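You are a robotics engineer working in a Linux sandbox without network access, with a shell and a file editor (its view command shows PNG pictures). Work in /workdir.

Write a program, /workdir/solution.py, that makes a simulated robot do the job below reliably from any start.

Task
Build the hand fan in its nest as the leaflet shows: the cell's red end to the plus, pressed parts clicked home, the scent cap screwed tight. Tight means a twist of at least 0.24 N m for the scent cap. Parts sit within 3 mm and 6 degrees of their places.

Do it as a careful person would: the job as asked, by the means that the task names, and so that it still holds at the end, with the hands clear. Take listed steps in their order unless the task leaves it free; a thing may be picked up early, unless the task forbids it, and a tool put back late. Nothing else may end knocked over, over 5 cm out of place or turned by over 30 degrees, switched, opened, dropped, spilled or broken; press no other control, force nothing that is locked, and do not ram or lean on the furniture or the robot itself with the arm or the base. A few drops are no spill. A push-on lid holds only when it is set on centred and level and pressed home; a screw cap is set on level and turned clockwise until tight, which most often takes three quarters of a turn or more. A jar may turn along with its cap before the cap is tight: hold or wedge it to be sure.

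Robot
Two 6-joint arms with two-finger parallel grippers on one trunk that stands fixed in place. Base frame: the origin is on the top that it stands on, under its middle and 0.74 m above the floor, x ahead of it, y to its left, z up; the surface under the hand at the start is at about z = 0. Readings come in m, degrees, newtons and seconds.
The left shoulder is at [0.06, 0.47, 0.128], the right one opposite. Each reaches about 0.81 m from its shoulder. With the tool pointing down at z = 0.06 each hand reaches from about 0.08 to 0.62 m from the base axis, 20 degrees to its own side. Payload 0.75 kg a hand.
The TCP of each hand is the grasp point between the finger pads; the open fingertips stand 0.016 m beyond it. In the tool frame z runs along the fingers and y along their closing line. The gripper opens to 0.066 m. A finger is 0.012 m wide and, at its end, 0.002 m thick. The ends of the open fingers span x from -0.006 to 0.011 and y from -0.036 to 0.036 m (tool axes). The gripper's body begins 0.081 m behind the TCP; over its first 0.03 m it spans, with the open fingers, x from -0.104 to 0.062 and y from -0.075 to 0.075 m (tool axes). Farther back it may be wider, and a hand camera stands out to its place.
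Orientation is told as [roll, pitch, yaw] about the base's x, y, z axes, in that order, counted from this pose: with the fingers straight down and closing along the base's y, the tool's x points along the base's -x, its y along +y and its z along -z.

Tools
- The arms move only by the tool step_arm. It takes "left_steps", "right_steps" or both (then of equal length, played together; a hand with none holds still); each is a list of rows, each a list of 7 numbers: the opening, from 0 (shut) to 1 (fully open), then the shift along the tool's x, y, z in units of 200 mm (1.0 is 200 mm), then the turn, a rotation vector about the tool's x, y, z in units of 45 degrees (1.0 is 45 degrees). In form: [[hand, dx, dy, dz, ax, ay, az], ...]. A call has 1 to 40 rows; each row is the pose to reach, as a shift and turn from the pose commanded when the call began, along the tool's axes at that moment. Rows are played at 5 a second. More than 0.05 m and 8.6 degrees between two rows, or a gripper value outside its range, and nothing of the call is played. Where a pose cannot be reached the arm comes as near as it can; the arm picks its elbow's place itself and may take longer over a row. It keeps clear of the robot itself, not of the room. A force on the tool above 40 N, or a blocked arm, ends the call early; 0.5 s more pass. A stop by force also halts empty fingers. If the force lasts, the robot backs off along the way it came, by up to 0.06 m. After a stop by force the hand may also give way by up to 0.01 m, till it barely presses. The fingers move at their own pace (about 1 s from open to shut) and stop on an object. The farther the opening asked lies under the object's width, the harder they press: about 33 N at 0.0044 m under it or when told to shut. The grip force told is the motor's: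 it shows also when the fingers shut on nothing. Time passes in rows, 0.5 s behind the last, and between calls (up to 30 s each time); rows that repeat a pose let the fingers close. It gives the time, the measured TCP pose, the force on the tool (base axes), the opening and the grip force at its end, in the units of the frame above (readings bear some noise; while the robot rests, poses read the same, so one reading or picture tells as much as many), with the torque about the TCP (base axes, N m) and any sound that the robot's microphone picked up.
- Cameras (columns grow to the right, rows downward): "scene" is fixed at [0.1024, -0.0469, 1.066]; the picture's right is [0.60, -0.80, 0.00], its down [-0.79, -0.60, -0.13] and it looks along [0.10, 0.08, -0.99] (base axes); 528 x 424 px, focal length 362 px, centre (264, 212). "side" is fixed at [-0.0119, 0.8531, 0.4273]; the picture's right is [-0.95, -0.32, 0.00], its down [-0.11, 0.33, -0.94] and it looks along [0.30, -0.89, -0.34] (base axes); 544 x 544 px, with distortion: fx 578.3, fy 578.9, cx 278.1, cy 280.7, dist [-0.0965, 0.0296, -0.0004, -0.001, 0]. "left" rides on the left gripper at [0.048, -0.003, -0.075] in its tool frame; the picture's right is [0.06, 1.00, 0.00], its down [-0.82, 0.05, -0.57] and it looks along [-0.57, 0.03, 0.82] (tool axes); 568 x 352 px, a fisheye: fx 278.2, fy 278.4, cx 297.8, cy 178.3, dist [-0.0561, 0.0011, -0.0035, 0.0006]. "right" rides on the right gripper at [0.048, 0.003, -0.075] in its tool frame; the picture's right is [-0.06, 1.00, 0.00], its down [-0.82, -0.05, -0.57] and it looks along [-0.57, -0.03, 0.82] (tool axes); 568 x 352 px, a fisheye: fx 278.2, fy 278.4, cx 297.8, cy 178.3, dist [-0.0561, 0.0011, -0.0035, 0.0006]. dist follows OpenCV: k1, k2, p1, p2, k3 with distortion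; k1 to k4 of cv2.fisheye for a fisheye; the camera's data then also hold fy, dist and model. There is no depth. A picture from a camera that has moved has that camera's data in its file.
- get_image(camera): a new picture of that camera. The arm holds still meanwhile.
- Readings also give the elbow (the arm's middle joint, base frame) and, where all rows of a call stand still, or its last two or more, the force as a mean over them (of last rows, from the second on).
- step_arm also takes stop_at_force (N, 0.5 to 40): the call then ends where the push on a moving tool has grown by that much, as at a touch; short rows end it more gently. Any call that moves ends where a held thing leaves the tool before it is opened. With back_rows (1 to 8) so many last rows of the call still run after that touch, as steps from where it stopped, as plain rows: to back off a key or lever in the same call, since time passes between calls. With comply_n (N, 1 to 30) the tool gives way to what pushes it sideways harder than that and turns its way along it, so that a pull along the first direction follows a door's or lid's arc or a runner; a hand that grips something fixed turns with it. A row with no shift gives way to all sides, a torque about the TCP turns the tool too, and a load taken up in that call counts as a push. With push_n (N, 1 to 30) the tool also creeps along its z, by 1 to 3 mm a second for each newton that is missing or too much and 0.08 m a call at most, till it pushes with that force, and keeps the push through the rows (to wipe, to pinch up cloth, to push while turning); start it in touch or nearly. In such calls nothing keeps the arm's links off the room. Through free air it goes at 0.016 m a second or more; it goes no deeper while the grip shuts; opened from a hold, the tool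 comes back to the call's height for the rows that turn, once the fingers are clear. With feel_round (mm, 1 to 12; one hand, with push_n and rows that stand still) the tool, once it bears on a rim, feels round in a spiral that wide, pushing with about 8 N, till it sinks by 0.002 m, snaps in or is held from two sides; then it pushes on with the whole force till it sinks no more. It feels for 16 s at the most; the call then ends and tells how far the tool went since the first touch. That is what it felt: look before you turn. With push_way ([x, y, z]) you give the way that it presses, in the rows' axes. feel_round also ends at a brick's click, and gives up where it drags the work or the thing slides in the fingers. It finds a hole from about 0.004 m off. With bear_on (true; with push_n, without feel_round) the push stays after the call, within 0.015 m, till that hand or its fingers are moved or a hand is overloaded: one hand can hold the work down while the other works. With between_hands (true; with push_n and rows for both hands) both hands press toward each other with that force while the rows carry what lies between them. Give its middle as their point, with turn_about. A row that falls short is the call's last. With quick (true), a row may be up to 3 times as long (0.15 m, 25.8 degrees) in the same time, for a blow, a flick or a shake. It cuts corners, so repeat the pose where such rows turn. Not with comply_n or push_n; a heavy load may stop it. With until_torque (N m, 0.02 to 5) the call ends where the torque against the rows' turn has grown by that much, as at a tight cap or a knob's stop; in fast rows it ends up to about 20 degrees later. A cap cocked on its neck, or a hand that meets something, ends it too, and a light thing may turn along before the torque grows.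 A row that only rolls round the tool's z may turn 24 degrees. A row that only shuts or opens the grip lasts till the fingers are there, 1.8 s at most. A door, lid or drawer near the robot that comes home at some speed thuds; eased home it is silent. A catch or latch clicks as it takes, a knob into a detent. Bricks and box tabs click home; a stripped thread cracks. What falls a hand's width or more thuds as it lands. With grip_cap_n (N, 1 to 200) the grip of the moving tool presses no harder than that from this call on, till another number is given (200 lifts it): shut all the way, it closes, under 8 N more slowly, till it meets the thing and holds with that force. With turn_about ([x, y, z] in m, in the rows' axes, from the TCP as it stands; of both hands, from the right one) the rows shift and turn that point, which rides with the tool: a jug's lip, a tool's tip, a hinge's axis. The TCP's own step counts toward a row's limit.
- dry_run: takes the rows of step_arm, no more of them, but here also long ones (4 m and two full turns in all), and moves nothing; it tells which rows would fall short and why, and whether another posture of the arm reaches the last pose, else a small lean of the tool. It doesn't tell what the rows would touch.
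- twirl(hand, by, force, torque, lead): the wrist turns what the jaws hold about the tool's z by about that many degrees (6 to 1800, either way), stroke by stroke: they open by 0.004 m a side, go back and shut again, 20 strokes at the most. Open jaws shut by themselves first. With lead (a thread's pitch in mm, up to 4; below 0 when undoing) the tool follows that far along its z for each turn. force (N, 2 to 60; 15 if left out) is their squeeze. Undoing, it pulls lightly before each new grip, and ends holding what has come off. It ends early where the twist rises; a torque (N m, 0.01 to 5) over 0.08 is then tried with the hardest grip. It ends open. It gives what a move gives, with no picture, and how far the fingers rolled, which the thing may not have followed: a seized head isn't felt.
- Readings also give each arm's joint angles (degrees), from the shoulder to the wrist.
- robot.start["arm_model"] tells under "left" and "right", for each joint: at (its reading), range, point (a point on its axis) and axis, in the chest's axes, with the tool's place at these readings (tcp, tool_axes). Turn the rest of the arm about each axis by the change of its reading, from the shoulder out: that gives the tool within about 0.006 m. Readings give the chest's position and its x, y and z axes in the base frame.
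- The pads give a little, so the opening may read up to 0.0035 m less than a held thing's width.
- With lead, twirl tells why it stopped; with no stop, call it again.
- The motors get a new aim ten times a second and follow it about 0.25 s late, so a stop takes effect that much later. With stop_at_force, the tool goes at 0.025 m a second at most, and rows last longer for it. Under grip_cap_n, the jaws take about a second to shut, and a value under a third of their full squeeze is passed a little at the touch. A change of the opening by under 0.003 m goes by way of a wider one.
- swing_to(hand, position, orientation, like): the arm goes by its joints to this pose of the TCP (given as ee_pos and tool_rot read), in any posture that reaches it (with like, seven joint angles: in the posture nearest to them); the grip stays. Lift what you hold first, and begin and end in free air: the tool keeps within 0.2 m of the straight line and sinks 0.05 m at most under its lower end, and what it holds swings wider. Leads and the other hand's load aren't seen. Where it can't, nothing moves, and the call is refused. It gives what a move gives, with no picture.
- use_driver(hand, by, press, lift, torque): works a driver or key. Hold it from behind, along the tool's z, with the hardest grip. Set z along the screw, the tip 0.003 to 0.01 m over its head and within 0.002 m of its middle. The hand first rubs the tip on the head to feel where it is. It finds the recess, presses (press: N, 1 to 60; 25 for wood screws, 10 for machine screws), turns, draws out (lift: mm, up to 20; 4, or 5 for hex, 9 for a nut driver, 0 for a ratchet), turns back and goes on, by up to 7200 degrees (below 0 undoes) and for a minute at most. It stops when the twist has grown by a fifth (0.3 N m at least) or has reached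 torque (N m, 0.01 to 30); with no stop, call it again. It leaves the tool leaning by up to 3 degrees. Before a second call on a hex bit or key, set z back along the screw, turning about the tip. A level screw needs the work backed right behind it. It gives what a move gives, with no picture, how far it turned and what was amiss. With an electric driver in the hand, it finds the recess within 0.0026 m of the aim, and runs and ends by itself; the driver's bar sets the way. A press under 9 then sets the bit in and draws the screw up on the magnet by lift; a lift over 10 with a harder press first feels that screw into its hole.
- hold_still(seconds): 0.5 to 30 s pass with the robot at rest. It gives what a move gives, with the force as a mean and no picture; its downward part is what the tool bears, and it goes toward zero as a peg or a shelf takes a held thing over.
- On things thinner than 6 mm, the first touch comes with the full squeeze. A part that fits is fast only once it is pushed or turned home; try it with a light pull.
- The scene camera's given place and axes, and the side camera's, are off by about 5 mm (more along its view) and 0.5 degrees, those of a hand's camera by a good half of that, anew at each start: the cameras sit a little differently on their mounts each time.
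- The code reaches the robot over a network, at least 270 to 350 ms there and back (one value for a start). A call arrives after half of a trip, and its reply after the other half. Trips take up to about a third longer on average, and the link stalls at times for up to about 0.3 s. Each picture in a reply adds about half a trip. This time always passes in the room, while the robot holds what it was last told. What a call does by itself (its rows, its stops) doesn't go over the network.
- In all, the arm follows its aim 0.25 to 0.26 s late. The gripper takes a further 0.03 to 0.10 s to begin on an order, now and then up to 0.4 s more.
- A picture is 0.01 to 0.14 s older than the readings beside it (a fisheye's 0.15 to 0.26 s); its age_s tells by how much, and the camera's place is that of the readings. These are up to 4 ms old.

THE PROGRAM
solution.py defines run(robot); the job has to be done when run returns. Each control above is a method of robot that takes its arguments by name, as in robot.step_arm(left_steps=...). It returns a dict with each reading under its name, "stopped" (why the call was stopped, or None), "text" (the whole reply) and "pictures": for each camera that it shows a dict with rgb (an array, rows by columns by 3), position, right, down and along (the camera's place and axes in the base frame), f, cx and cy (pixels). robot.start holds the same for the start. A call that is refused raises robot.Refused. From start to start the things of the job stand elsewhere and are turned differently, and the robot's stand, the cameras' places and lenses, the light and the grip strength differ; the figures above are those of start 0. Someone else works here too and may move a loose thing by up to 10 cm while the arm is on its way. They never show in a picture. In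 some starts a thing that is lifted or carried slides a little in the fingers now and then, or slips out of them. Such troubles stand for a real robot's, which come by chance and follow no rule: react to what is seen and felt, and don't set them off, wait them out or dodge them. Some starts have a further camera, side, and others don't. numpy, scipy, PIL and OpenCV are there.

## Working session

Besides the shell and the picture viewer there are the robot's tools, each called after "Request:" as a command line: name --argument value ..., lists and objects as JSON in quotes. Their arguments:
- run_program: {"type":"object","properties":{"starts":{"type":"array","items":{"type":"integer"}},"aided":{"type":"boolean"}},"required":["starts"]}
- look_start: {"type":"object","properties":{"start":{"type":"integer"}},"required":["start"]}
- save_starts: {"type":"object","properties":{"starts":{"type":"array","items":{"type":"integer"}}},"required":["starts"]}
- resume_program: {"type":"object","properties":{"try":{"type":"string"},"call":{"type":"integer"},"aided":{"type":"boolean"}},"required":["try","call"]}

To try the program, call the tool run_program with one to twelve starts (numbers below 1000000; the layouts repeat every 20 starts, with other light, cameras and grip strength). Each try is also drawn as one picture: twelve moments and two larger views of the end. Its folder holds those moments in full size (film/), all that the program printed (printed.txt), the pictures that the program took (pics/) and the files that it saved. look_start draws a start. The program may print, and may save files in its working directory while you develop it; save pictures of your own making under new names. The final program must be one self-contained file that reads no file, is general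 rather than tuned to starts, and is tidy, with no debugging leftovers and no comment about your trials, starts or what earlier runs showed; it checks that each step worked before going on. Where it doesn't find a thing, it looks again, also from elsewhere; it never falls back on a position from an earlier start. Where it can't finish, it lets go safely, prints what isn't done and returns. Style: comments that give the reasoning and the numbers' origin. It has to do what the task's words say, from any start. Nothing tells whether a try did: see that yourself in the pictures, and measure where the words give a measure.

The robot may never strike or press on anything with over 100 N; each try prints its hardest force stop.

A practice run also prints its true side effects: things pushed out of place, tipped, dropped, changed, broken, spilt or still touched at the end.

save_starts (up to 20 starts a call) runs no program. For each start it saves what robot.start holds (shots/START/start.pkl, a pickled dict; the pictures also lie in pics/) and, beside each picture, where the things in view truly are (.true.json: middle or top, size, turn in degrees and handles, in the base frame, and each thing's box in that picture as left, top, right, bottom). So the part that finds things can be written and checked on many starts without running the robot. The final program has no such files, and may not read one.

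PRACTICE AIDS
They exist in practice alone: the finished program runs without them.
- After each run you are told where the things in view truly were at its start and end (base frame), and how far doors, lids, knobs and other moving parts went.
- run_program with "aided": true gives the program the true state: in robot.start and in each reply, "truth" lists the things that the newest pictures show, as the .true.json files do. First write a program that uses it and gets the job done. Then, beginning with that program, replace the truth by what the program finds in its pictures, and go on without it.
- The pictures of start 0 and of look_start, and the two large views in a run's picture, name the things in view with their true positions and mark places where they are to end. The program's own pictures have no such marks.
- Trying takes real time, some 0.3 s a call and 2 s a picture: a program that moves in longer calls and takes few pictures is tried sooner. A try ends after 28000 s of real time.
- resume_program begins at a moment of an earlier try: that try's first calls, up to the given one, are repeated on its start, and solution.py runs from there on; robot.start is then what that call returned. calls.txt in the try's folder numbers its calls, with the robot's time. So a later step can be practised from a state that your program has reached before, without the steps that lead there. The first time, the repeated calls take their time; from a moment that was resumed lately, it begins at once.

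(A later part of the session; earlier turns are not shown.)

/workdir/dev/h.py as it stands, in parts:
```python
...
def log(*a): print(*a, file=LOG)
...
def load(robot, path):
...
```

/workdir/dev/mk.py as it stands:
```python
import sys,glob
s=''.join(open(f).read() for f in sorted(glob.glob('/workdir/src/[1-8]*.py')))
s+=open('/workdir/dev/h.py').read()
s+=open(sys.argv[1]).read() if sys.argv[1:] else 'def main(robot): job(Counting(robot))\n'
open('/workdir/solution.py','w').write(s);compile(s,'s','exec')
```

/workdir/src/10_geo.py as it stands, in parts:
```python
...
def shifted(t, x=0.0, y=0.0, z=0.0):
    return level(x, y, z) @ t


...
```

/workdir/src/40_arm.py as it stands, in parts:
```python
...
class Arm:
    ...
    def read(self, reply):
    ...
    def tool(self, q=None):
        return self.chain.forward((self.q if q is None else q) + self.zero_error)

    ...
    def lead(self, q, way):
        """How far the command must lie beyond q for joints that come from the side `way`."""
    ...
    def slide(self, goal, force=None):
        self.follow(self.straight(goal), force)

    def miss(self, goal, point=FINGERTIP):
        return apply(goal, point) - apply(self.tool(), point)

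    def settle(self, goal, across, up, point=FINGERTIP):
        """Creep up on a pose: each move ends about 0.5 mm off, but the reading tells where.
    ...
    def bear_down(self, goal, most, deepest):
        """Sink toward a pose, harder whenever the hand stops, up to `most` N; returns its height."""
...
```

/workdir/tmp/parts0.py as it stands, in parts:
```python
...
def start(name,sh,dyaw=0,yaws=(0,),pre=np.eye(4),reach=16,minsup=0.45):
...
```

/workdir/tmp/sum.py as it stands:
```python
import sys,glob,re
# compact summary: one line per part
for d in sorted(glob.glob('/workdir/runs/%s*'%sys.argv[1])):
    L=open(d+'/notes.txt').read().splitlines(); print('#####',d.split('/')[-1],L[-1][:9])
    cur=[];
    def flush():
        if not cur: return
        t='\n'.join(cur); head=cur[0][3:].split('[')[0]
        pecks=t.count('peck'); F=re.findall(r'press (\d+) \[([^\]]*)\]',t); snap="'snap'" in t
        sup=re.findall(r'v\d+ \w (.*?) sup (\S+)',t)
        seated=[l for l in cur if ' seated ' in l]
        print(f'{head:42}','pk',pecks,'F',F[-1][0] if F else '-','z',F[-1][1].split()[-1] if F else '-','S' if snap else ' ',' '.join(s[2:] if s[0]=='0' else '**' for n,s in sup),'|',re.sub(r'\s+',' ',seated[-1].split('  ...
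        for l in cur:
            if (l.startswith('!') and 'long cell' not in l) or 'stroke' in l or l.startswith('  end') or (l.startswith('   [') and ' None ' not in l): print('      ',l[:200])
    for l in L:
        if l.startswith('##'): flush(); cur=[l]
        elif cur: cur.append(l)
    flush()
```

Request:
run_program --starts '[62,63,76,77,78,79]' --aided true

```text
start 62: the program ran to its end; ended at 1671 s after 1211 calls; force stops 0; side effects: none; picture: runs/043_start62/film.png
truly, at the start (base frame, m): front shell middle [0.226, 0.117, 0.017], turned 86.0 degrees; power key middle [0.419, 0.239, 0.006], turned 18.0 degrees; speed board middle [0.551, 0.345, 0.014], turned 132.0 degrees; scent pad middle [0.255, -0.17, 0.005], turned 171.0 degrees; motor middle [0.349, 0.354, 0.014], turned 16.0 degrees; five-blade impeller middle [0.277, 0.242, 0.008], turned -115.0 degrees; short cell middle [0.206, -0.127, 0.009], turned -132.0 degrees; handle cover middle [0.266, -0.226, 0.01], turned -78.0 degrees; speed wheel middle [0.358, -0.031, 0.006], turned 10.0 degrees; back grille middle [0.389, -0.215, 0.015], turned 23.0 degrees; scent cap middle [0.453, -0.067, 0.007], turned 175.0 degrees; short cell rest middle [0.277, -0.077, 0.004], turned -13.0 degrees; hand fan leaflet middle [0.589, 0.043, 0.133], turned -89.0 degrees; three-blade propeller middle [0.384, -0.369, 0.01], turned -70.0 degrees; speed knob middle [0.28, -0.4, 0.007], turned -90.0 degrees
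truly, at the end (base frame, m): front shell middle [0.341, 0.003, 0.035], turned -119.0 degrees; power key middle [0.419, 0.239, 0.006], turned 18.0 degrees; speed board middle [0.551, 0.345, 0.014], turned 132.0 degrees; scent pad middle [0.255, -0.17, 0.005], turned 171.0 degrees; motor middle [0.432, 0.202, 0.012], turned 101.0 degrees; five-blade impeller middle [0.302, 0.19, 0.008], turned -82.0 degrees; short cell middle [0.206, -0.127, 0.009], turned -132.0 degrees; handle cover middle [0.266, -0.226, 0.01], turned -78.0 degrees; speed wheel middle [0.357, -0.031, 0.006], turned 10.0 degrees; back grille middle [0.389, -0.215, 0.015], turned 23.0 degrees; scent cap middle [0.453, -0.067, 0.007], turned 175.0 degrees; battery lid middle [0.275, -0.485, 0.009], turned -88.0 degrees; speed knob middle [0.28, -0.4, 0.007], turned -90.0 degrees; long cell middle [0.255, -0.595, 0.013], turned -90.0 degrees; three-blade propeller middle [0.384, -0.369, 0.01], turned -70.0 degrees; long cell middle [0.295, -0.595, 0.013], turned -90.0 degrees
fitting the five-blade impeller: it is not home
fitting the five-blade impeller: the arm did not get where it was sent
fitting the five-blade impeller: the work is not as it should be
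fitting the five-blade impeller: stopped in row 4 (left hand): the held thing left the tool; the commanded pose is now the measured one
fitting the five-blade impeller: the work is not as it should be
fitting the five-blade impeller: it is no longer where it was
fitting the five-blade impeller: the work is not as it should be
fitting the five-blade impeller: the work is not as it should be
fitting the five-blade impeller: the work is not as it should be
fitting the five-blade impeller: it has turned in the fingers
fitting the five-blade impeller: the work is not as it should be
fitting the five-blade impeller: the work is not as it should be
Not done: fitting the five-blade impeller, fitting the power key, fitting the speed board, fitting the short cell, fitting the handle cover, fitting the speed wheel, fitting the back grille, fitting the scent pad, fitting the scent cap, tightening the scent cap

start 63: the program ran to its end; ended at 1821 s after 1284 calls; force stops 0; side effects: none; picture: runs/043_start63/film.png
truly, at the start (base frame, m): front shell middle [0.368, 0.062, 0.017], turned 99.0 degrees; power key middle [0.414, 0.271, 0.006], turned -163.0 degrees; speed board middle [0.529, 0.278, 0.014], turned 168.0 degrees; scent pad middle [0.346, -0.342, 0.005], turned -172.0 degrees; motor middle [0.219, 0.115, 0.014], turned -177.0 degrees; five-blade impeller middle [0.341, 0.178, 0.008], turned 79.0 degrees; short cell middle [0.254, -0.354, 0.009], turned -84.0 degrees; handle cover middle [0.237, -0.18, 0.01], turned 44.0 degrees; speed wheel middle [0.34, -0.288, 0.006], turned -92.0 degrees; back grille middle [0.508, -0.332, 0.015], turned 32.0 degrees; scent cap middle [0.462, -0.146, 0.007], turned 56.0 degrees; short cell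 rest middle [0.37, -0.175, 0.004], turned 0.0 degrees; three-blade propeller middle [0.434, -0.469, 0.01], turned -70.0 degrees; hand fan leaflet middle [0.634, -0.049, 0.133], turned -91.0 degrees; speed knob middle [0.33, -0.5, 0.007], turned -90.0 degrees; battery lid middle [0.325, -0.585, 0.009], turned -88.0 degrees
truly, at the end (base frame, m): front shell middle [0.397, -0.06, 0.027], turned -90.0 degrees; power key middle [0.393, -0.06, 0.028], turned 57.0 degrees; speed board middle [0.393, -0.06, 0.049], turned -90.0 degrees; scent pad middle [0.449, -0.06, 0.068], turned 121.0 degrees; motor middle [0.449, -0.06, 0.03], turned 118.0 degrees; five-blade impeller middle [0.449, -0.06, 0.042], turned 9.0 degrees; short cell middle [0.343, -0.06, 0.037], turned -90.0 degrees; handle cover middle [0.36, -0.06, 0.045], turned -90.0 degrees; speed wheel middle [0.393, -0.06, 0.061], turned -13.0 degrees; back grille middle [0.449, -0.06, 0.053], turned -2.0 degrees; scent cap middle [0.449, -0.06, 0.07], turned -33.0 degrees; speed knob middle [0.33, -0.5, 0.007], turned -90.0 degrees; battery lid middle [0.325, -0.585, 0.009], turned -88.0 degrees; three-blade propeller middle [0.434, -0.469, 0.01], turned -70.0 degrees; long cell middle [0.305, -0.695, 0.013], turned -90.0 degrees; long cell middle [0.345, -0.695, 0.013], turned -90.0 degrees
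fitting the speed board: it is no longer where it was
fitting the speed board: something is in the way on the bench
tightening the scent cap: it took a twist of only about 0.17 N m
The fan is built.

start 76: the program ran to its end; ended at 1251 s after 913 calls; force stops 0; side effects: none; picture: runs/043_start76/film.png
truly, at the start (base frame, m): front shell middle [0.331, 0.041, 0.017], turned -21.0 degrees; power key middle [0.304, -0.23, 0.006], turned 112.0 degrees; speed board middle [0.454, 0.165, 0.014], turned 165.0 degrees; scent pad middle [0.467, -0.311, 0.005], turned -22.0 degrees; motor middle [0.459, 0.048, 0.014], turned -146.0 degrees; five-blade impeller middle [0.494, 0.251, 0.008], turned -115.0 degrees; short cell middle [0.268, -0.347, 0.009], turned 22.0 degrees; handle cover middle [0.465, -0.22, 0.01], turned 1.0 degrees; speed wheel middle [0.345, -0.326, 0.006], turned 114.0 degrees; back grille middle [0.476, -0.393, 0.015], turned 178.0 degrees; scent cap middle [0.21, -0.143, 0.007], turned -158.0 degrees; short cell rest middle [0.37, -0.225, 0.004], turned 0.0 degrees; hand fan leaflet middle [0.633, -0.099, 0.133], turned -89.0 degrees; three-blade propeller middle [0.434, -0.519, 0.01], turned -70.0 degrees; speed knob middle [0.33, -0.55, 0.007], turned -90.0 degrees
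truly, at the end (base frame, m): front shell middle [0.397, -0.11, 0.027], turned -90.0 degrees; power key middle [0.393, -0.11, 0.028], turned 76.0 degrees; speed board middle [0.393, -0.11, 0.049], turned -89.0 degrees; scent pad middle [0.449, -0.109, 0.068], turned -37.0 degrees; motor middle [0.449, -0.11, 0.03], turned 96.0 degrees; five-blade impeller middle [0.45, -0.11, 0.042], turned 42.0 degrees; short cell middle [0.343, -0.11, 0.037], turned -90.0 degrees; handle cover middle [0.36, -0.11, 0.045], turned -90.0 degrees; speed wheel middle [0.393, -0.11, 0.061], turned 135.0 degrees; back grille middle [0.449, -0.11, 0.053], turned 118.0 degrees; scent cap middle [0.449, -0.11, 0.07], turned 143.0 degrees; speed knob middle [0.33, -0.55, 0.007], turned -90.0 degrees; three-blade propeller middle [0.434, -0.519, 0.01], turned -70.0 degrees; battery lid middle [0.325, -0.635, 0.009], turned -88.0 degrees; short cell rest middle [0.37, -0.225, 0.004], turned 0.0 degrees; long cell middle [0.305, -0.745, 0.013], turned -90.0 degrees
fitting the five-blade impeller: it is no longer where it was
The fan is built.

start 77: the program ran to its end; ended at 1478 s after 1104 calls; force stops 0; side effects: none; picture: runs/043_start77/film.png
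truly, at the start (base frame, m): front shell middle [0.308, 0.052, 0.017], turned -93.0 degrees; power key middle [0.261, 0.153, 0.006], turned -51.0 degrees; speed board middle [0.178, 0.093, 0.014], turned -43.0 degrees; scent pad middle [0.263, -0.377, 0.005], turned 125.0 degrees; motor middle [0.46, 0.173, 0.014], turned 29.0 degrees; five-blade impeller middle [0.318, 0.227, 0.008], turned 97.0 degrees; short cell middle [0.299, -0.246, 0.009], turned -123.0 degrees; handle cover middle [0.417, -0.156, 0.01], turned -79.0 degrees; speed wheel middle [0.199, -0.083, 0.006], turned 9.0 degrees; back grille middle [0.088, -0.189, 0.015], turned 7.0 degrees; scent cap middle [0.221, -0.249, 0.007], turned -30.0 degrees; short cell rest middle [0.32, -0.175, 0.004], turned 0.0 degrees; hand fan leaflet middle [0.589, -0.06, 0.133], turned -90.0 degrees; three-blade propeller middle [0.384, -0.469, 0.01], turned -70.0 degrees; speed knob middle [0.28, -0.5, 0.007], turned -90.0 degrees
truly, at the end (base frame, m): front shell middle [0.347, -0.06, 0.027], turned -90.0 degrees; power key middle [0.343, -0.06, 0.028], turned -146.0 degrees; speed board middle [0.344, -0.06, 0.049], turned -89.0 degrees; scent pad middle [0.399, -0.059, 0.068], turned 14.0 degrees; motor middle [0.399, -0.059, 0.03], turned -71.0 degrees; five-blade impeller middle [0.399, -0.059, 0.042], turned -122.0 degrees; short cell middle [0.293, -0.06, 0.037], turned -90.0 degrees; handle cover middle [0.31, -0.06, 0.045], turned -90.0 degrees; speed wheel middle [0.344, -0.06, 0.061], turned 8.0 degrees; back grille middle [0.399, -0.059, 0.053], turned -127.0 degrees; scent cap middle [0.399, -0.059, 0.07], turned -23.0 degrees; speed knob middle [0.28, -0.5, 0.007], turned -90.0 degrees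; three-blade propeller middle [0.384, -0.469, 0.01], turned -70.0 degrees; battery lid middle [0.275, -0.585, 0.009], turned -88.0 degrees; long cell middle [0.255, -0.695, 0.013], turned -90.0 degrees; long cell middle [0.295, -0.695, 0.013], turned -90.0 degrees
fitting the power key: it is no longer where it was
The fan is built.

start 78: the program ran to its end; ended at 1392 s after 966 calls; force stops 0; side effects: none; picture: runs/043_start78/film.png
truly, at the start (base frame, m): front shell middle [0.293, -0.006, 0.017], turned -85.0 degrees; power key middle [0.409, -0.055, 0.006], turned -76.0 degrees; speed board middle [0.376, 0.072, 0.014], turned 107.0 degrees; scent pad middle [0.11, -0.331, 0.005], turned -26.0 degrees; motor middle [0.305, 0.087, 0.014], turned 91.0 degrees; five-blade impeller middle [0.136, 0.013, 0.008], turned -81.0 degrees; short cell middle [0.137, -0.122, 0.009], turned 90.0 degrees; handle cover middle [0.437, -0.408, 0.01], turned 89.0 degrees; speed wheel middle [0.181, -0.218, 0.006], turned -94.0 degrees; back grille middle [0.319, -0.366, 0.015], turned -6.0 degrees; scent cap middle [0.209, -0.447, 0.007], turned 70.0 degrees; short cell rest middle [0.27, -0.225, 0.004], turned 0.0 degrees; three-blade propeller middle [0.334, -0.519, 0.01], turned -70.0 degrees; hand fan leaflet middle [0.536, -0.143, 0.133], turned -91.0 degrees; speed knob middle [0.23, -0.55, 0.007], turned -90.0 degrees; battery lid middle [0.225, -0.635, 0.009], turned -88.0 degrees
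truly, at the end (base frame, m): front shell middle [0.297, -0.11, 0.027], turned -90.0 degrees; power key middle [0.293, -0.11, 0.028], turned -132.0 degrees; speed board middle [0.293, -0.11, 0.049], turned -89.0 degrees; motor middle [0.349, -0.11, 0.03], turned 10.0 degrees; five-blade impeller middle [0.349, -0.109, 0.042], turned -113.0 degrees; short cell middle [0.243, -0.11, 0.037], turned -89.0 degrees; handle cover middle [0.26, -0.11, 0.045], turned -90.0 degrees; speed wheel middle [0.293, -0.11, 0.061], turned -115.0 degrees; back grille middle [0.349, -0.11, 0.053], turned -3.0 degrees; scent cap middle [0.349, -0.11, 0.07], turned 92.0 degrees; three-blade propeller middle [0.334, -0.519, 0.01], turned -70.0 degrees; speed knob middle [0.23, -0.55, 0.007], turned -90.0 degrees; battery lid middle [0.225, -0.635, 0.009], turned -88.0 degrees; short cell rest middle [0.27, -0.225, 0.004], turned 0.0 degrees; back guard middle [0.365, -0.695, 0.022], turned -90.0 degrees; long cell middle [0.245, -0.745, 0.013], turned -90.0 degrees
fitting the speed board: it is no longer where it was
fitting the speed board: it is not to be seen
fitting the speed board: it is not to be seen
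The fan is built.

start 79: the program ran to its end; ended at 1395 s after 1003 calls; force stops 0; side effects: none; picture: runs/043_start79/film.png
truly, at the start (base frame, m): front shell middle [0.227, 0.171, 0.017], turned -60.0 degrees; power key middle [0.384, 0.361, 0.006], turned -100.0 degrees; speed board middle [0.245, 0.371, 0.014], turned -101.0 degrees; scent pad middle [0.218, -0.011, 0.005], turned 130.0 degrees; motor middle [0.08, 0.186, 0.014], turned 94.0 degrees; five-blade impeller middle [0.486, 0.358, 0.008], turned 88.0 degrees; short cell middle [0.145, -0.258, 0.009], turned -47.0 degrees; handle cover middle [0.37, -0.022, 0.01], turned -61.0 degrees; speed wheel middle [0.213, -0.138, 0.006], turned 82.0 degrees; back grille middle [0.123, 0.014, 0.015], turned 157.0 degrees; scent cap middle [0.123, -0.134, 0.007], turned -2.0 degrees; short cell rest middle [0.27, -0.025, 0.004], turned 0.0 degrees; hand fan leaflet middle [0.542, 0.091, 0.133], turned -91.0 degrees; three-blade propeller middle [0.334, -0.319, 0.01], turned -70.0 degrees; speed knob middle [0.23, -0.35, 0.007], turned -90.0 degrees
truly, at the end (base frame, m): front shell middle [0.298, 0.09, 0.027], turned -90.0 degrees; power key middle [0.295, 0.089, 0.028], turned -79.0 degrees; speed board middle [0.295, 0.09, 0.049], turned -90.0 degrees; scent pad middle [0.351, 0.089, 0.068], turned 70.0 degrees; motor middle [0.351, 0.089, 0.03], turned 106.0 degrees; five-blade impeller middle [0.35, 0.09, 0.042], turned -122.0 degrees; short cell middle [0.245, 0.09, 0.037], turned -90.0 degrees; handle cover middle [0.262, 0.09, 0.045], turned -90.0 degrees; speed wheel middle [0.295, 0.09, 0.061], turned 163.0 degrees; back grille middle [0.351, 0.089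, 0.053], turned 135.0 degrees; scent cap middle [0.351, 0.089, 0.07], turned -20.0 degrees; battery lid middle [0.225, -0.435, 0.009], turned -88.0 degrees; speed knob middle [0.23, -0.35, 0.007], turned -90.0 degrees; long cell middle [0.245, -0.545, 0.013], turned -90.0 degrees; long cell middle [0.205, -0.545, 0.013], turned -90.0 degrees; long cell rest middle [0.225, -0.545, 0.004], turned -90.0 degrees
fitting the handle cover: something is in the way on the bench
The fan is built.
```

```bash
cd /workdir; sed -n '/## motor/,$p' runs/043_start62/notes.txt | cut -c1-200 | head -90
```

```text
## motor left True lean 0 [395.28  42.79  19.9 ]
  v33 l motor sup 0.73 n 122 [-1.31 -0.31 -1.05 -0.05  0.28 -0.04] motor [349 354  14] y16 t0
  v34 l motor sup 0.71 n 122 [ 0.34 -0.09  0.06 -0.07  0.09 -0.01] motor [349 354  14] y16 t0
  miss [0.57 0.07 0.35] width 22.4 26.7
  v35 l motor held sup 0.63 n 94 [-0.03 -0.02  0.01 -0.05 -0.03  0.  ] motor [350 354  29] y16 t0
  v36 l motor held sup 0.76 n 94 [ 0.12 -0.13 -0.5  -0.05  0.31  0.  ] motor [402 147  46] y-84 t0
  v37 l motor held sup 0.67 n 94 [-0.23 -0.04 -2.12 -0.18  0.76  0.  ] motor [399  39  44] y-86 t0
  v38 l motor held sup 0.77 n 94 [-0.08  0.05 -2.4   0.04  0.39  0.  ] motor [399 148  46] y-86 t0
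  v39 l motor held sup 0.69 n 94 [ 0.02 -0.03 -0.21  0.03  0.21  0.  ] motor [399  39  45] y-86 t0
  v40 l work sup 0.72 n 296 [-1.24 -0.09  0.33 -0.4   0.22 -0.  ]
  peck (0, 0) [ 0.19 -0.19  9.6 ]
    F 0 [ 1.31 -0.77  6.74] [ 2.3 -1.   2.5] []
    F 0 [0.38 0.65 4.17] [ 0.5 -0.9  2.2] []
   [200] step_arm None ['heard: snap']
    press 2 [0.47 0.13 0.39] [-3.4  4.7  1.8] ['snap']
    press 2 [ 0.38 -0.03 -0.02] [ 5.1 -5.4  9.8] ['snap']
== checkpoint done1 call 204
  plan 0.44445331960761103 0.44445331908665575
## five-blade impeller left True lean 10 [395.28  42.79  39.5 ]
  v41 l five-blade impeller sup 0.95 n 162 [ 1.49  1.47  1.16  0.13  0.19 71.57] peller [277 242   8] y-115 t0
  v42 l five-blade impeller sup 0.91 n 146 [-0.05  0.35 -0.13  0.14 -0.09 -0.03] peller [277 242   8] y-115 t0
  miss [ 0.84 -2.03  1.99] width 22.4 27.0
  v43 l five-blade impeller held sup 0.90 n 99 [ 0.06 -0.   -0.15 -0.01 -0.08 -0.17] peller [278 242  24] y-115 t0
  v44 l five-blade impeller held sup 0.80 n 101 [-0.14 -0.1  -0.16  0.05  0.16  0.08] peller [402 164  62] y162 t0
  v45 l five-blade impeller held sup 0.78 n 101 [-0.17 -0.05 -0.28  0.1   0.24 -0.15] peller [399  41  59] y162 t0
  v46 l work sup 0.43 n 318 [-0.81  0.23  0.35 -0.48 -0.01  0.11]
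  peck (0, 0) [ 0.43 -0.21 11.96]
    F 0 [-0.6   0.17  9.16] [-6.5  7.6  2.6] []
    F 0 [-0.4   0.52  8.47] [-3.   5.1  4.9] []
    F 0 [0.13 0.54 4.7 ] [ 2.  -1.1  3.5] []
   [237] step_arm None ['heard: snap']
    press 2 [0.62 0.98 1.23] [-5.5  6.3  4.7] ['snap']
    press 2 [0.63 0.88 1.23] [-5.9  8.4  6.6] ['snap']
   [240] step_arm None ['heard: pop']
      ~ 241 0 [ 0.37  0.13 -1.78] [ 0.7  0.5 -3.5] [-0.   -0.07  0.19  0.14 -0.12  0.18]
!! fitting the five-blade impeller it is not home ['peller [399  40  42] y161 t0'] ['peller [399  40  42] y161 t0'] None
   found five-blade impeller (array([394.47,  43.22]), 20)
      power key merit 0.84 [412.5 242.5] [0.75 0.86]
   found power key (array([413.44, 242.36]), 0)
      mark speed board [-0.17  0.   -0.06 -0.19]
      speed board merit 0.36 [532.5 352.5] [0.58 0.49]
      mark speed board [ 0.    0.54 -0.25 -0.24]
      mark speed board [-0.25 -0.3  -0.3  -0.25]
      speed board merit 0.30 [267.5 -75. ] [0.29 0.25]
      mark speed board [-0.33 -0.28 -0.18 -0.16]
      speed board merit 0.17 [ 275. -400.] [0.13 0.15]
      mark speed board [-0.37 -0.28 -0.19 -0.16]
      speed board merit 0.17 [ 275.  -397.5] [0.12 0.2 ]
      mark speed board [-0.22 -0.35 -0.35 -0.09]
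      speed board merit 0.17 [ 275. -395.] [0.16 0.17]
   found speed board (array([538.78, 351.27]), -139)
      mark short cell [0.02 1.42]
      short cell merit 0.64 [ 197.5 -122.5] [0.91 0.97]
      mark short cell [1.66 0.02]
   found short cell (array([ 198.1 , -124.44]), -41)
      mark handle cover [-0.61  1.33]
      handle cover merit 0.92 [ 260.  -222.5] [0.78 0.73]
      mark handle cover [ 1.46 -0.61]
   found handle cover (array([ 263.91, -222.57]), 12)
      speed wheel merit 0.41 [350. -25.] [0.98 0.94]
   found speed wheel (array([351.46, -28.16]), 0)
      back grille merit 0.70 [ 385.  -212.5] [0.95 0.92]
   found back grille (array([ 387.26, -210.54]), 0)
      scent pad merit 0.56 [ 247.5 -167.5] [1.   0.86]
   found scent pad (array([ 248.48, -166.72]), 0)
      scent cap merit 0.89 [447.5 -62.5] [1. 1.]
   found scent cap (array([446.78, -62.88]), 0)
  plan 0.4444642829060126 0.44445331908665575
## five-blade impeller left True lean 10 [395.28  42.79  39.5 ]
  v61 l five-blade impeller sup 0.94 n 163 [-1.04  1.13  0.48  0.05  0.13 -0.41] peller [399  40  42] y161 t0
  v62 l five-blade impeller sup 0.90 n 148 [-0.28  0.13 -0.28  0.33 -0.04 -0.16] peller [399  40  42] y161 t0
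  miss [-0.95  0.37 -1.26] width 22.599999999999998 26.9
  v63 l five-blade impeller held sup 0.88 n 104 [-0.01 -0.18 -0.03 -0.09  0.21 -0.17] peller [400  40  56] y161 t1
  v64 l five-blade impeller held sup 0.91 n 103 [ 0.    0.06 -0.01  0.02 -0.08  0.04] peller [402 164  60] y162 t0
  v65 l five-blade impeller held sup 0.84 n 103 [ 0.03 -0.05 -0.11 -0.02  0.04 -0.09] peller [402  39  62] y162 t1
  v66 l work sup 0.60 n 519 [-1.5   0.03  0.52 -0.63  0.06  0.23]
  peck (0, 0) [ 0.91  0.38 13.22]
    F 0 [ 0.82  0.38 13.32] [ 6.4 -8.3 -1.7] []
    F 2 [-0.14  0.78 10.24] [ 7.6 -8.2 -0.1] []
    F 2 [-0.54  1.82  5.01] [-3.4  5.3  0. ] []
    press 2 [-0.63  1.77  2.12] [ 1.4 -0.6  3.4] []
    press 2 [-0.55  1.67  0.62] [ 0.6 -1.7  5.5] []
    press 2 [-0.57  1.53  0.5 ] [ 1.8 -1.2  7.4] []
    press 4 [-0.32  0.91  0.47] [-1.3  2.6 10.1] []
    press 6 [-0.29  0.94  0.59] [-5.4  6.7  8.6] []
    press 8 [-0.14  0.76  0.54] [-3.4  4.2 10.1] []
    press 10 [-0.48  1.55  0.5 ] [ 5.5 -8.4  9.9] []
    press 12 [-0.57  1.69  0.18] [-3.3  4.1 17.7] []
    press 14 [-0.6   1.58  0.09] [-3.4  5.4 16.8] []
    press 16 [-0.72  1.71 -0.46] [ 1.8 -2.5 22.1] []
```

```bash
cd /workdir && sed -n '/## motor/,$p' runs/043_start62/notes.txt | sed -n '91,200p' | grep -v "mark \|merit\|found" | cut -c1-200 | head -32; python3 tmp/sum.py 043_start63
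```

```text
    press 18 [-0.84  1.68 -2.75] [-2.2  4.3 23.4] []
    press 18 [-0.76  1.41 -2.87] [ 2.  -2.2 26.1] []
    press 20 [-0.47  1.06 -2.98] [ 2.4 -5.  29. ] []
    press 22 [-0.48  0.84 -3.19] [ 1.7 -3.4 29.5] []
  v67 l five-blade impeller held sup 0.91 n 104 [ 0.16 -0.54  2.94 -1.99 -0.82 -0.75] peller [402 163  64] y162 t3
      ~ 345 0 [-0.84  0.28 -0.42] [-0.5  0.3 -4.4] [-0.06 -0.04 -0.05  0.12 -0.03  0.11]
!! fitting the five-blade impeller the arm did not get where it was sent ['peller [426  66  72] y169 t50'] ['peller [426  66  72] y169 t50'] None
   [353] step_arm None ['heard: pop']
  down -1.2188749777541474
  plan 0.47413641124278216 0.44445331908665575
!m front shell [347.  40.  27.] -> [337.  26.  35.] tilt 2
!m motor [399.  40.  30.] -> [432. 202.  12.] tilt 90
## five-blade impeller left True lean 10 [395.28  42.79  39.5 ]
  v82 l five-blade impeller sup 0.96 n 163 [ 1.09  3.76  1.34 -0.18  0.15 -8.86] peller [205 240   8] y153 t0
  v83 l five-blade impeller sup 0.90 n 152 [-0.01  0.51  0.02  0.06 -0.06 -0.02] peller [205 240   8] y153 t0
  miss [ 0.1  -1.3   0.07] width 22.2 27.2
  v84 l five-blade impeller held sup 0.91 n 96 [-0.22 -0.01 -0.09  0.26  0.28 -0.01] peller [205 240  24] y153 t1
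  v85 l five-blade impeller held sup 0.84 n 96 [-0.03 -0.04 -0.12 -0.08  0.27 -0.03] peller [362 164  62] y-158 t0
  v86 l five-blade impeller held sup 0.71 n 96 [-0.05 -0.12 -0.16  0.03  0.12 -0.06] peller [399  39  60] y-158 t0
  v87 l work sup 0.17 n 472 [-4.99  1.08  0.43  0.29 -0.13  0.13]
      ~ 431 None [-0.22  0.36  0.11] [ 1.7  1.7 -4.9] [-0.11 -0.01  0.07  0.13 -0.12  0.12]
!! fitting the five-blade impeller the work is not as it should be ['peller [400  39  60] y-158 t0'] ['peller [400  39  60] y-158 t0'] None
  down -0.7246655378197033
  plan 0.4861807834860737 0.44445331908665575
!m front shell [337.  26.  35.] -> [341.   3.  35.] tilt 11
## five-blade impeller left True lean 10 [395.28  42.79  39.5 ]
  v102 l five-blade impeller sup 0.93 n 163 [ 0.84 -0.94  0.31  0.16  0.11 72.33] peller [206 241   8] y-158 t0
  v103 l five-blade impeller sup 0.94 n 151 [ 0.16  0.23 -0.53  0.03 -0.05 -0.06] peller [206 241   8] y-158 t0
  miss [-0.19  0.98 -1.13] width 22.5 27.4
  v104 l five-blade impeller held sup 0.95 n 110 [-0.14  0.13  0.19 -0.01  0.16 -0.23] peller [205 240  24] y-158 t0
  v105 l five-blade impeller held sup 0.84 n 109 [-0.01  0.02  0.1  -0.11 -0.11 -0.03] peller [360 162  61] y170 t0
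   [529] step_arm stopped in row 4 (left hand): the held thing left the tool; the commanded pose is now the measured one ['stopped in row 4 (left hand): the held thing left the tool; the commanded pos
##### 043_start63 cpu 159.2
front shell left False lean 0              pk 0 F - z -   94 92 89 | 
front shell right True lean 0              pk 1 F 4 z 1.07   90 90 82 83 76 ** 90 87 | 570 [-0.95 0.76 0.69 -0.02 0.31 0.12] shell [397 -60 27] y-90 t0
motor left False lean 0                    pk 0 F - z -   84 83 76 | 
motor right True lean 10                   pk 1 F 2 z -0.18 S 85 87 81 78 78 71 | 
five-blade impeller left False lean 0      pk 0 F - z -   95 93 93 | 
five-blade impeller right True lean 10     pk 1 F 10 z -0.67 S 94 93 93 86 90 47 | 
power key left False lean 0                pk 0 F - z -   90 95 80 | 
power key right True lean 10               pk 1 F 4 z -0.48   99 97 93 80 71 69 69 91 | 53 [ 2.11 -0.15 -2.63 0.45 -0.55 0.03] er key [395 -59 28] y57 t0
speed board left False lean 0              pk 0 F - z -   02 | 
       !! fitting the speed board it is no longer where it was [' board [540 347  14] y164 t0'] [' board [540 347  14] y164 t0'] None
       !m speed board [529. 278.  14.] -> [540. 347.  14.] tilt 0
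speed board left False lean 0              pk 0 F - z -   76 73 73 | 
       !! fitting the speed board something is in the way on the bench [' board [166  -1  14] y-91 t0'] [' board [166  -1  14] y-91 t0'] None
speed board right False lean 0             pk 0 F - z -   73 71 62 | 
speed board right True lean 0              pk 1 F 4 z 0.68   76 74 53 62 60 73 78 78 | 236 [-0.13 -0.35 0.91 -0.47 -0.05 -0.12] board [394 -59 49] y-90 t0
short cell right True lean 0               pk 1 F 4 z 0.42 S 84 93 92 95 81 66 | 
handle cover right True lean 0             pk 2 F 22 z -1.13 S 99 97 98 98 97 79 98 94 79 | 
speed wheel right True lean 0              pk 1 F 2 z -1.14 S 91 82 87 87 84 61 | 
back grille right False lean 0             pk 0 F - z -   96 96 85 | 
back grille right True lean 10             pk 1 F 2 z -0.39 S 94 90 86 88 85 58 | 
scent pad right True lean 10               pk 1 F 4 z 0.14   97 96 82 82 83 68 71 96 | 54 [ 0.68 0.79 -1.18 0.31 -0.28 0. ] nt pad [450 -61 68] y-152 t0
scent cap right True lean 10               pk 1 F 4 z 2.87   87 86 ** 96 96 68 | 
tighten right                              pk 0 F - z -   67 68 | 
         stroke 0.24 0.06 [] ['grille [449 -60  53] y51 t0', 'nt cap [449 -60  70] y26 t0']
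         stroke 0.17 0.06 [] ['grille [449 -61  53] y16 t0', 'nt cap [449 -61  70] y-10 t0']
         end ['grille [450 -61  53] y17 t0', 'nt cap [450 -61  70] y-8 t0']
       !! tightening the scent cap it took a twist of only about 0.17 N m ['grille [450 -61  53] y17 t0', 'nt cap [450 -61  70] y-8 t0'] ['grille [450 -61  53] y17 t0', 'nt cap [450 -61  70] y-8 t0'] None
tighten right                              pk 0 F - z -   69 66 | 
         stroke 0.28 0.05 [] ['grille [450 -61  53] y6 t0', 'nt cap [449 -61  70] y-20 t0']
         stroke 0.29 0.05 [] ['grille [449 -60  53] y-2 t0', 'nt cap [449 -60  70] y-34 t0']
         end ['grille [449 -60  53] y-2 t0', 'nt cap [449 -60  70] y-33 t0']
```

```bash
cd /workdir && cat > dev/exp_t.py <<'EOF'
def main(robot):
    site,_=load(robot,'/workdir/runs/043_start62/state_done1.pkl')
    arm=site.arms[0]; arm.read(robot.start); arm.command=arm.q+arm.lead(arm.q,0); arm.bearing=np.zeros(6); arm.opening=0
    def th():
        arm.robot.get_image(camera='side' if 'side' in robot.start['pictures'] else 'scene'); return [(t['name'][:5],t['centre'],t['tilt']) for t in arm.robot.last if t['name'] in('motor','five-blade impeller','front shell')]
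    g=arm.tool(); log(g[:3,3],arm.force,arm.clicks,th())
    for f in (2,2,4,6,8,10,12,14,16,18):
        arm.slide(shifted(g,z=-arm.miss(g)[2]-1.2),f); log(f,-arm.miss(g),arm.force,arm.clicks,th())
EOF
python3 dev/mk.py dev/exp_t.py; python3 tmp/sum.py 043_start7 | cut -c1-190 | grep -E '^#|^   |pk [2-9]| [0-4][0-9] .*\|'
```

```text
##### 043_start76 cpu 103.1
motor left False lean 10                   pk 0 F - z -   88 85 80 | 
five-blade impeller right True lean 0      pk 0 F - z -   01 | 
       !! fitting the five-blade impeller it is no longer where it was ['peller [246 -41   8] y120 t0'] ['peller [246 -41   8] y120 t0'] None
       !m five-blade impeller [169.   1.   8.] -> [246. -41.   8.] tilt 0
power key right True lean 10               pk 1 F 4 z -0.93   90 89 86 91 77 75 71 98 | 53 [ 1.82 -0.19 -3.05 -0.22 -0.84 -0.01] er key [ 393 -110 28] y73 t0
scent pad right True lean 10               pk 1 F 4 z 1.93   97 87 77 69 72 66 69 91 | 54 [ 0.94 0.96 -1.92 0.56 -0.34 0.01] nt pad [ 450 -111 68] y0 t0
scent cap right True lean 10               pk 1 F 4 z 2.6   86 77 94 92 96 63 | 
         stroke 0.31 0.05 [] ['grille [ 450 -111   53] y127 t0', 'nt cap [ 450 -111   70] y161 t0']
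         stroke 0.34 0.05 [] ['grille [ 449 -110   53] y117 t0', 'nt cap [ 449 -110   70] y142 t0']
         end ['grille [ 449 -110   53] y118 t0', 'nt cap [ 449 -110   70] y143 t0']
##### 043_start77 cpu 118.3
motor right True lean 0                    pk 1 F 2 z -0.23 S 75 70 73 56 49 61 | 
five-blade impeller right True lean 0      pk 1 F 4 z 1.44 S 93 90 94 80 90 49 | 
power key right True lean 10               pk 0 F - z -   28 | 
       !! fitting the power key it is no longer where it was ['er key [125 -29   6] y-70 t0'] ['er key [125 -29   6] y-70 t0'] None
       !m power key [168.   0.   6.] -> [125. -29.   6.] tilt 0
power key right True lean 10               pk 1 F 4 z 1.31   90 92 70 70 73 70 64 98 | 53 [ 1.18 -0.05 -1.62 -0.24 -1.21 0. ] er key [344 -60 28] y-149 t0
back grille right True lean 0              pk 2 F 2 z 2.75 S 93 91 82 78 80 47 | 
scent pad right True lean 10               pk 5 F 6 z 2.47   89 93 86 85 76 72 73 ** | 54 [-0.09 -0.42 -1.57 -1.31 -0.41 -0.06] nt pad [400 -60 68] y43 t0
scent cap right True lean 10               pk 1 F 4 z 3.3   99 96 ** 94 ** 59 | 
         stroke 0.27 0.07 [] ['grille [399 -60  53] y-119 t0', 'nt cap [399 -60  70] y-11 t1']
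         stroke 0.29 0.07 [] ['grille [399 -59  53] y-128 t0', 'nt cap [399 -59  70] y-24 t0']
         end ['grille [399 -59  53] y-127 t0', 'nt cap [399 -59  70] y-23 t0']
##### 043_start78 cpu 127.8
power key right True lean 10               pk 1 F 4 z 0.5   94 93 98 92 92 74 73 ** | 53 [ 1.95 -0.12 -2.49 -0.17 -0.69 -0. ] er key [ 295 -110 28] y-132 t0
speed board left False lean 0              pk 0 F - z -   01 | 
       !! fitting the speed board it is no longer where it was [' board [436 115  14] y104 t0'] [' board [436 115  14] y104 t0'] None
       !! fitting the speed board it is not to be seen [' board [436 115  14] y104 t0'] [' board [436 115  14] y104 t0'] None
       !! fitting the speed board it is not to be seen [' board [436 115  14] y104 t0'] [' board [436 115  14] y104 t0'] None
       !m speed board [376.  72.  14.] -> [436. 115.  14.] tilt 0
scent pad right True lean 10               pk 1 F 4 z 0.35   85 88 91 74 85 79 82 94 | 54 [-0.01 0.84 -1.69 0.51 -0.39 -0.02] nt pad [ 350 -110 68] y-40 t0
scent cap right True lean 10               pk 1 F 4 z 4.22   96 95 75 96 71 83 | 
         stroke 0.31 0.04 [] ['grille [ 350 -109   53] y7 t2', 'nt cap [ 350 -109   70] y108 t2']
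         stroke 0.33 0.04 [] ['grille [ 349 -108   54] y-4 t3', 'nt cap [ 349 -107   71] y91 t3']
         end ['grille [ 349 -110   53] y-3 t0', 'nt cap [ 349 -110   70] y92 t0']
##### 043_start79 cpu 122.7
power key left True lean 10                pk 1 F 4 z 0.72   98 98 85 89 80 74 74 94 | 53 [ 0.98 -0.4 -2.27 -0.49 0.02 -0.01] er key [294 90 28] y-78 t0
       !! fitting the handle cover something is in the way on the bench [' cover [347 -61  10] y179 t0'] [' cover [347 -61  10] y179 t0'] None
handle cover right False lean 20           pk 0 F - z -   97 97 80 | 
handle cover left True lean 0              pk 1 F 20 z -1.95 S 98 ** ** ** 98 80 | 
         stroke 0.27 0.03 [] ['grille [350  91  53] y147 t0', 'nt cap [350  91  70] y-8 t0']
         stroke 0.28 0.03 [] ['grille [351  91  53] y135 t0', 'nt cap [351  91  70] y-20 t0']
         end ['grille [351  89  53] y135 t0', 'nt cap [351  89  70] y-20 t0']
```

Request:
resume_program --try "043_start62" --call 240 --aided true

```text
start 62: the program ran to its end; ended at 360 s after 21 calls; force stops 0; side effects: hf rotor is still touched; picture: runs/044_start62/film.png
truly, at the start (base frame, m): front shell middle [0.226, 0.117, 0.017], turned 86.0 degrees; power key middle [0.419, 0.239, 0.006], turned 18.0 degrees; speed board middle [0.551, 0.345, 0.014], turned 132.0 degrees; scent pad middle [0.255, -0.17, 0.005], turned 171.0 degrees; motor middle [0.349, 0.354, 0.014], turned 16.0 degrees; five-blade impeller middle [0.277, 0.242, 0.008], turned -115.0 degrees; short cell middle [0.206, -0.127, 0.009], turned -132.0 degrees; handle cover middle [0.266, -0.226, 0.01], turned -78.0 degrees; speed wheel middle [0.358, -0.031, 0.006], turned 10.0 degrees; back grille middle [0.389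, -0.215, 0.015], turned 23.0 degrees; scent cap middle [0.453, -0.067, 0.007], turned 175.0 degrees; short cell rest middle [0.277, -0.077, 0.004], turned -13.0 degrees; hand fan leaflet middle [0.589, 0.043, 0.133], turned -89.0 degrees; three-blade propeller middle [0.384, -0.369, 0.01], turned -70.0 degrees; speed knob middle [0.28, -0.4, 0.007], turned -90.0 degrees
truly, at the end (base frame, m): front shell middle [0.347, 0.04, 0.027], turned -90.0 degrees; power key middle [0.419, 0.239, 0.006], turned 18.0 degrees; speed board middle [0.551, 0.345, 0.014], turned 132.0 degrees; scent pad middle [0.255, -0.17, 0.005], turned 171.0 degrees; motor middle [0.4, 0.04, 0.03], turned -86.0 degrees; five-blade impeller middle [0.4, 0.04, 0.042], turned 161.0 degrees; short cell middle [0.206, -0.127, 0.009], turned -132.0 degrees; handle cover middle [0.266, -0.226, 0.01], turned -78.0 degrees; speed wheel middle [0.358, -0.031, 0.006], turned 10.0 degrees; back grille middle [0.389, -0.215, 0.015], turned 23.0 degrees; scent cap middle [0.453, -0.067, 0.007], turned 175.0 degrees; short cell rest middle [0.277, -0.077, 0.004], turned -13.0 degrees; hand fan leaflet middle [0.589, 0.043, 0.133], turned -89.0 degrees; battery lid middle [0.275, -0.485, 0.009], turned -88.0 degrees; speed knob middle [0.28, -0.4, 0.007], turned -90.0 degrees; long cell middle [0.255, -0.595, 0.013], turned -90.0 degrees
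```

```bash
cd /workdir && cat runs/044_start62/notes.txt | cut -c1-220
```

```text
[394.98  44.21  59.26] [0.44 0.22 5.09] [] [('front', [0.347, 0.04, 0.027], 0), ('motor', [0.399, 0.041, 0.03], 0), ('five-', [0.4, 0.041, 0.042], 0)]
2 [ 0.74 -1.14 -0.48] [ 0.2 -0.4 12.6] [] [('front', [0.348, 0.04, 0.027], 0), ('motor', [0.4, 0.04, 0.03], 0), ('five-', [0.4, 0.04, 0.042], 0)]
2 [ 0.75 -1.04 -0.38] [-1.   2.4 12.4] [] [('front', [0.348, 0.04, 0.027], 0), ('motor', [0.4, 0.04, 0.03], 0), ('five-', [0.4, 0.04, 0.042], 0)]
4 [ 0.75 -1.13 -0.47] [-1.8  3.4 15. ] [] [('front', [0.348, 0.04, 0.027], 0), ('motor', [0.4, 0.04, 0.03], 0), ('five-', [0.4, 0.04, 0.042], 0)]
6 [ 0.72 -1.13 -0.49] [ 2.4 -1.4 18.5] [] [('front', [0.348, 0.04, 0.027], 0), ('motor', [0.4, 0.04, 0.03], 0), ('five-', [0.4, 0.04, 0.042], 0)]
8 [ 0.63 -1.24 -0.58] [ 4.7 -3.3 20.7] [] [('front', [0.348, 0.04, 0.027], 0), ('motor', [0.4, 0.04, 0.03], 0), ('five-', [0.4, 0.04, 0.042], 0)]
10 [ 0.64 -1.14 -0.58] [ 0.7  0.2 21.3] [] [('front', [0.347, 0.04, 0.027], 0), ('motor', [0.4, 0.04, 0.03], 0), ('five-', [0.4, 0.04, 0.042], 0)]
12 [ 0.64 -1.23 -0.67] [ 7.  -5.6 25.8] [] [('front', [0.347, 0.04, 0.027], 0), ('motor', [0.4, 0.04, 0.03], 0), ('five-', [0.4, 0.04, 0.042], 0)]
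14 [ 0.64 -1.23 -0.67] [ 2.5 -2.3 27.4] [] [('front', [0.347, 0.04, 0.027], 0), ('motor', [0.4, 0.04, 0.03], 0), ('five-', [0.4, 0.04, 0.042], 0)]
16 [ 0.54 -1.24 -0.77] [-4.   4.6 26.7] [] [('front', [0.347, 0.04, 0.027], 0), ('motor', [0.4, 0.04, 0.03], 0), ('five-', [0.4, 0.04, 0.042], 0)]
18 [ 0.54 -1.24 -0.87] [-1.7  1.2 29. ] [] [('front', [0.347, 0.04, 0.027], 0), ('motor', [0.4, 0.04, 0.03], 0), ('five-', [0.4, 0.04, 0.042], 0)]
cpu 0.29929459599999997
```

```bash
cd /workdir && grep -n "heard\|^##\|!!" runs/029_start60/notes.txt | cut -c1-140 | tail -12; grep -h "heard" runs/0[234]*/notes.txt | sed 's/.*\[.*\] \(step_arm\|swing_to\) //' | sort | uniq -c | sort -rn | cut -c1-150 | head; grep -h "snap'\]\]\?$" runs/034*/notes.txt | grep -v step_arm | head -3;  python3 - <<'EOF'
import glob,re,collections
# force reading at the step in which the snap was heard
D=collections.defaultdict(list)
for f in glob.glob('/workdir/runs/0[34]*/notes.txt'):
    L=open(f).read().splitlines(); name=None
    for i,l in enumerate(L):
        if l.startswith('## '): name=l[3:].split(' left')[0].split(' right')[0]
        if 'heard: snap' in l and re.match(r'\s+(press|F) ',L[i+1]):
            g=lambda s: (re.findall(r'\[([^\]]*)\]',s)+['',''])[:2]
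            a,b=g(L[i-1]),g(L[i+1])
            try: D[name].append('%.1f/%.0f>%.1f/%.0f'%(float(a[0].split()[2]),float(a[1].split()[2]),float(b[0].split()[2]),float(b[1].split()[2])))
            except Exception: pass
for k,v in D.items(): print(k,*v)
EOF
```

```text
271:   [651] step_arm None ['heard: pop']
347:!! scent cap it is not home ['nt cap [449 -11  71] y107 t0'] ['nt cap [449 -11  71] y107 t0']
349:## scent cap right True lean 20 [449.31  -9.95  67.1 ]
357:!! scent cap the work is not as it should be ['nt cap [450  -9  90] y107 t3'] ['nt cap [450  -9  90] y107 t3']
359:!! scent cap stopped in row 2 (right hand): the force on the tool passed its limit at 46 N (the readings are from after the stop); the c
363:!! scent cap stopped in row 8 (right hand): the force on the tool passed its limit at 55 N (the readings are from after the stop); the c
367:!! scent cap stopped in row 3 (right hand): the force on the tool passed its limit at 49 N (the readings are from after the stop); the c
371:!! scent cap stopped in row 3 (right hand): the force on the tool passed its limit at 43 N (the readings are from after the stop); the c
375:!! scent cap stopped in row 3 (right hand): the force on the tool passed its limit at 40 N (the readings are from after the stop); the c
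379:!! scent cap stopped in row 3 (right hand): the force on the tool passed its limit at 48 N (the readings are from after the stop); the c
383:!! scent cap stopped in row 3 (right hand): the force on the tool passed its limit at 53 N (the readings are from after the stop); the c
387:!! scent cap stopped in row 3 (right hand): the force on the tool passed its limit at 47 N (the readings are from after the stop); the c
    107 None ['heard: snap']
      4 None ['heard: pop']
      1 None ['heard: thud']
    press 2 [-0.7   0.21  0.34] [ 3.7 -4.6  6.3] ['snap']
    press 2 [-0.67  0.11  0.25] [ 2.1 -2.6  9.4] ['snap']
    press 2 [-0.94  0.51  0.5 ] [ 0.7 -0.9  7.1] ['snap']
motor 0.1/2>-0.8/7 3.4/3>0.1/3 1.4/5>0.3/6 1.3/4>0.2/9 4.2/2>0.4/2 -0.2/4>-1.0/5 2.3/1>-0.4/4 2.2/-0>-0.2/6 1.8/2>0.2/5 1.3/3>-0.0/11 3.2/3>0.4/4 1.1/3>-0.1/4
five-blade impeller 4.7/3>1.8/5 1.9/2>0.8/3 2.5/2>0.5/7 8.1/11>1.0/3 4.7/4>1.2/5 5.5/1>1.2/6 1.9/5>1.1/10 0.6/16>-0.5/15 2.8/3>1.1/5 8.0/8>1.0/6 2.5/3>1.7/6 2.1/4>1.5/5
short cell 1.0/6>-1.3/9 0.1/9>-1.6/10 1.7/8>-0.6/10 3.8/3>0.3/6 1.2/7>-1.7/7 0.5/8>-0.0/8 2.9/9>0.5/6 0.9/7>-0.6/8 4.2/8>0.5/6 0.3/8>-0.9/11 2.8/7>0.2/8
handle cover 2.2/26>-1.5/23 2.8/15>0.4/13 3.9/-0>0.9/6 2.3/25>-0.4/22 2.1/4>1.0/6 1.9/2>0.7/8 2.3/28>-1.1/27 2.5/2>1.0/8 3.4/10>0.7/7 2.9/9>0.9/6 2.2/2>0.7/4
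speed wheel 2.1/-0>0.4/4 3.9/3>-1.0/5 1.5/4>0.4/8 1.7/3>-0.5/7 -1.0/5>-1.8/8 0.7/5>-0.2/10 1.8/3>-1.1/8 2.6/3>-0.4/3 2.6/2>0.2/6 1.1/3>-1.0/6 1.0/2>-0.8/0
back grille 1.8/3>0.6/11 0.9/4>0.5/6 2.1/3>0.3/5 1.8/0>0.4/4 1.2/2>0.4/4 1.6/4>0.6/6 3.1/2>0.4/2 4.6/6>0.5/3 2.1/2>0.7/5 1.7/4>1.0/10 6.9/10>2.9/1
```

```bash
cd /workdir && cat > dev/exp_t.py <<'EOF'
def main(robot):
    site,_=load(robot,'/workdir/runs/043_start62/state_done1.pkl')
    arm=site.arms[0]; arm.read(robot.start); arm.command=arm.q+arm.lead(arm.q,0); arm.bearing=np.zeros(6); arm.opening=0
    def th():
        arm.robot.get_image(camera='scene'); return [(t['name'][:2],(1000*np.array(t['centre'])).round().astype(int).tolist(),t['tilt']) for t in arm.robot.last if t['name'] in('motor','five-blade impeller','front shell')]
    g=shifted(arm.tool(),0.7,-1.1,-0.4); log(g[:3,3],arm.force,arm.clicks,th())
    for up in (2,3.5,5,8):
        arm.slide(shifted(g,z=up),0); arm.settle(shifted(g,z=up),0.6,0.6); log('up',up,-arm.miss(g),arm.force,arm.clicks,th())
        arm.bear_down(g,8,-3); log('  down',-arm.miss(g),arm.force,arm.clicks,th())
        if arm.clicks: break
EOF
python3 dev/mk.py dev/exp_t.py
```

```text
(no output)
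```

Request:
resume_program --try "043_start62" --call 240 --aided true

```text
start 62: the program ran to its end; ended at 434 s after 88 calls; force stops 0; side effects: hf rotor is still touched; picture: runs/045_start62/film.png
truly, at the start (base frame, m): front shell middle [0.226, 0.117, 0.017], turned 86.0 degrees; power key middle [0.419, 0.239, 0.006], turned 18.0 degrees; speed board middle [0.551, 0.345, 0.014], turned 132.0 degrees; scent pad middle [0.255, -0.17, 0.005], turned 171.0 degrees; motor middle [0.349, 0.354, 0.014], turned 16.0 degrees; five-blade impeller middle [0.277, 0.242, 0.008], turned -115.0 degrees; short cell middle [0.206, -0.127, 0.009], turned -132.0 degrees; handle cover middle [0.266, -0.226, 0.01], turned -78.0 degrees; speed wheel middle [0.358, -0.031, 0.006], turned 10.0 degrees; back grille middle [0.389, -0.215, 0.015], turned 23.0 degrees; scent cap middle [0.453, -0.067, 0.007], turned 175.0 degrees; short cell rest middle [0.277, -0.077, 0.004], turned -13.0 degrees; hand fan leaflet middle [0.589, 0.043, 0.133], turned -89.0 degrees; three-blade propeller middle [0.384, -0.369, 0.01], turned -70.0 degrees; speed knob middle [0.28, -0.4, 0.007], turned -90.0 degrees
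truly, at the end (base frame, m): front shell middle [0.347, 0.039, 0.027], turned -90.0 degrees; power key middle [0.419, 0.239, 0.006], turned 18.0 degrees; speed board middle [0.551, 0.345, 0.014], turned 132.0 degrees; scent pad middle [0.255, -0.17, 0.005], turned 171.0 degrees; motor middle [0.399, 0.039, 0.03], turned -86.0 degrees; five-blade impeller middle [0.4, 0.04, 0.042], turned 162.0 degrees; short cell middle [0.206, -0.127, 0.009], turned -132.0 degrees; handle cover middle [0.266, -0.226, 0.01], turned -78.0 degrees; speed wheel middle [0.358, -0.031, 0.006], turned 10.0 degrees; back grille middle [0.389, -0.215, 0.015], turned 23.0 degrees; scent cap middle [0.453, -0.067, 0.007], turned 175.0 degrees; short cell rest middle [0.277, -0.077, 0.004], turned -13.0 degrees; hand fan leaflet middle [0.589, 0.043, 0.133], turned -89.0 degrees; battery lid middle [0.275, -0.485, 0.009], turned -88.0 degrees; speed knob middle [0.28, -0.4, 0.007], turned -90.0 degrees; long cell middle [0.255, -0.595, 0.013], turned -90.0 degrees
```

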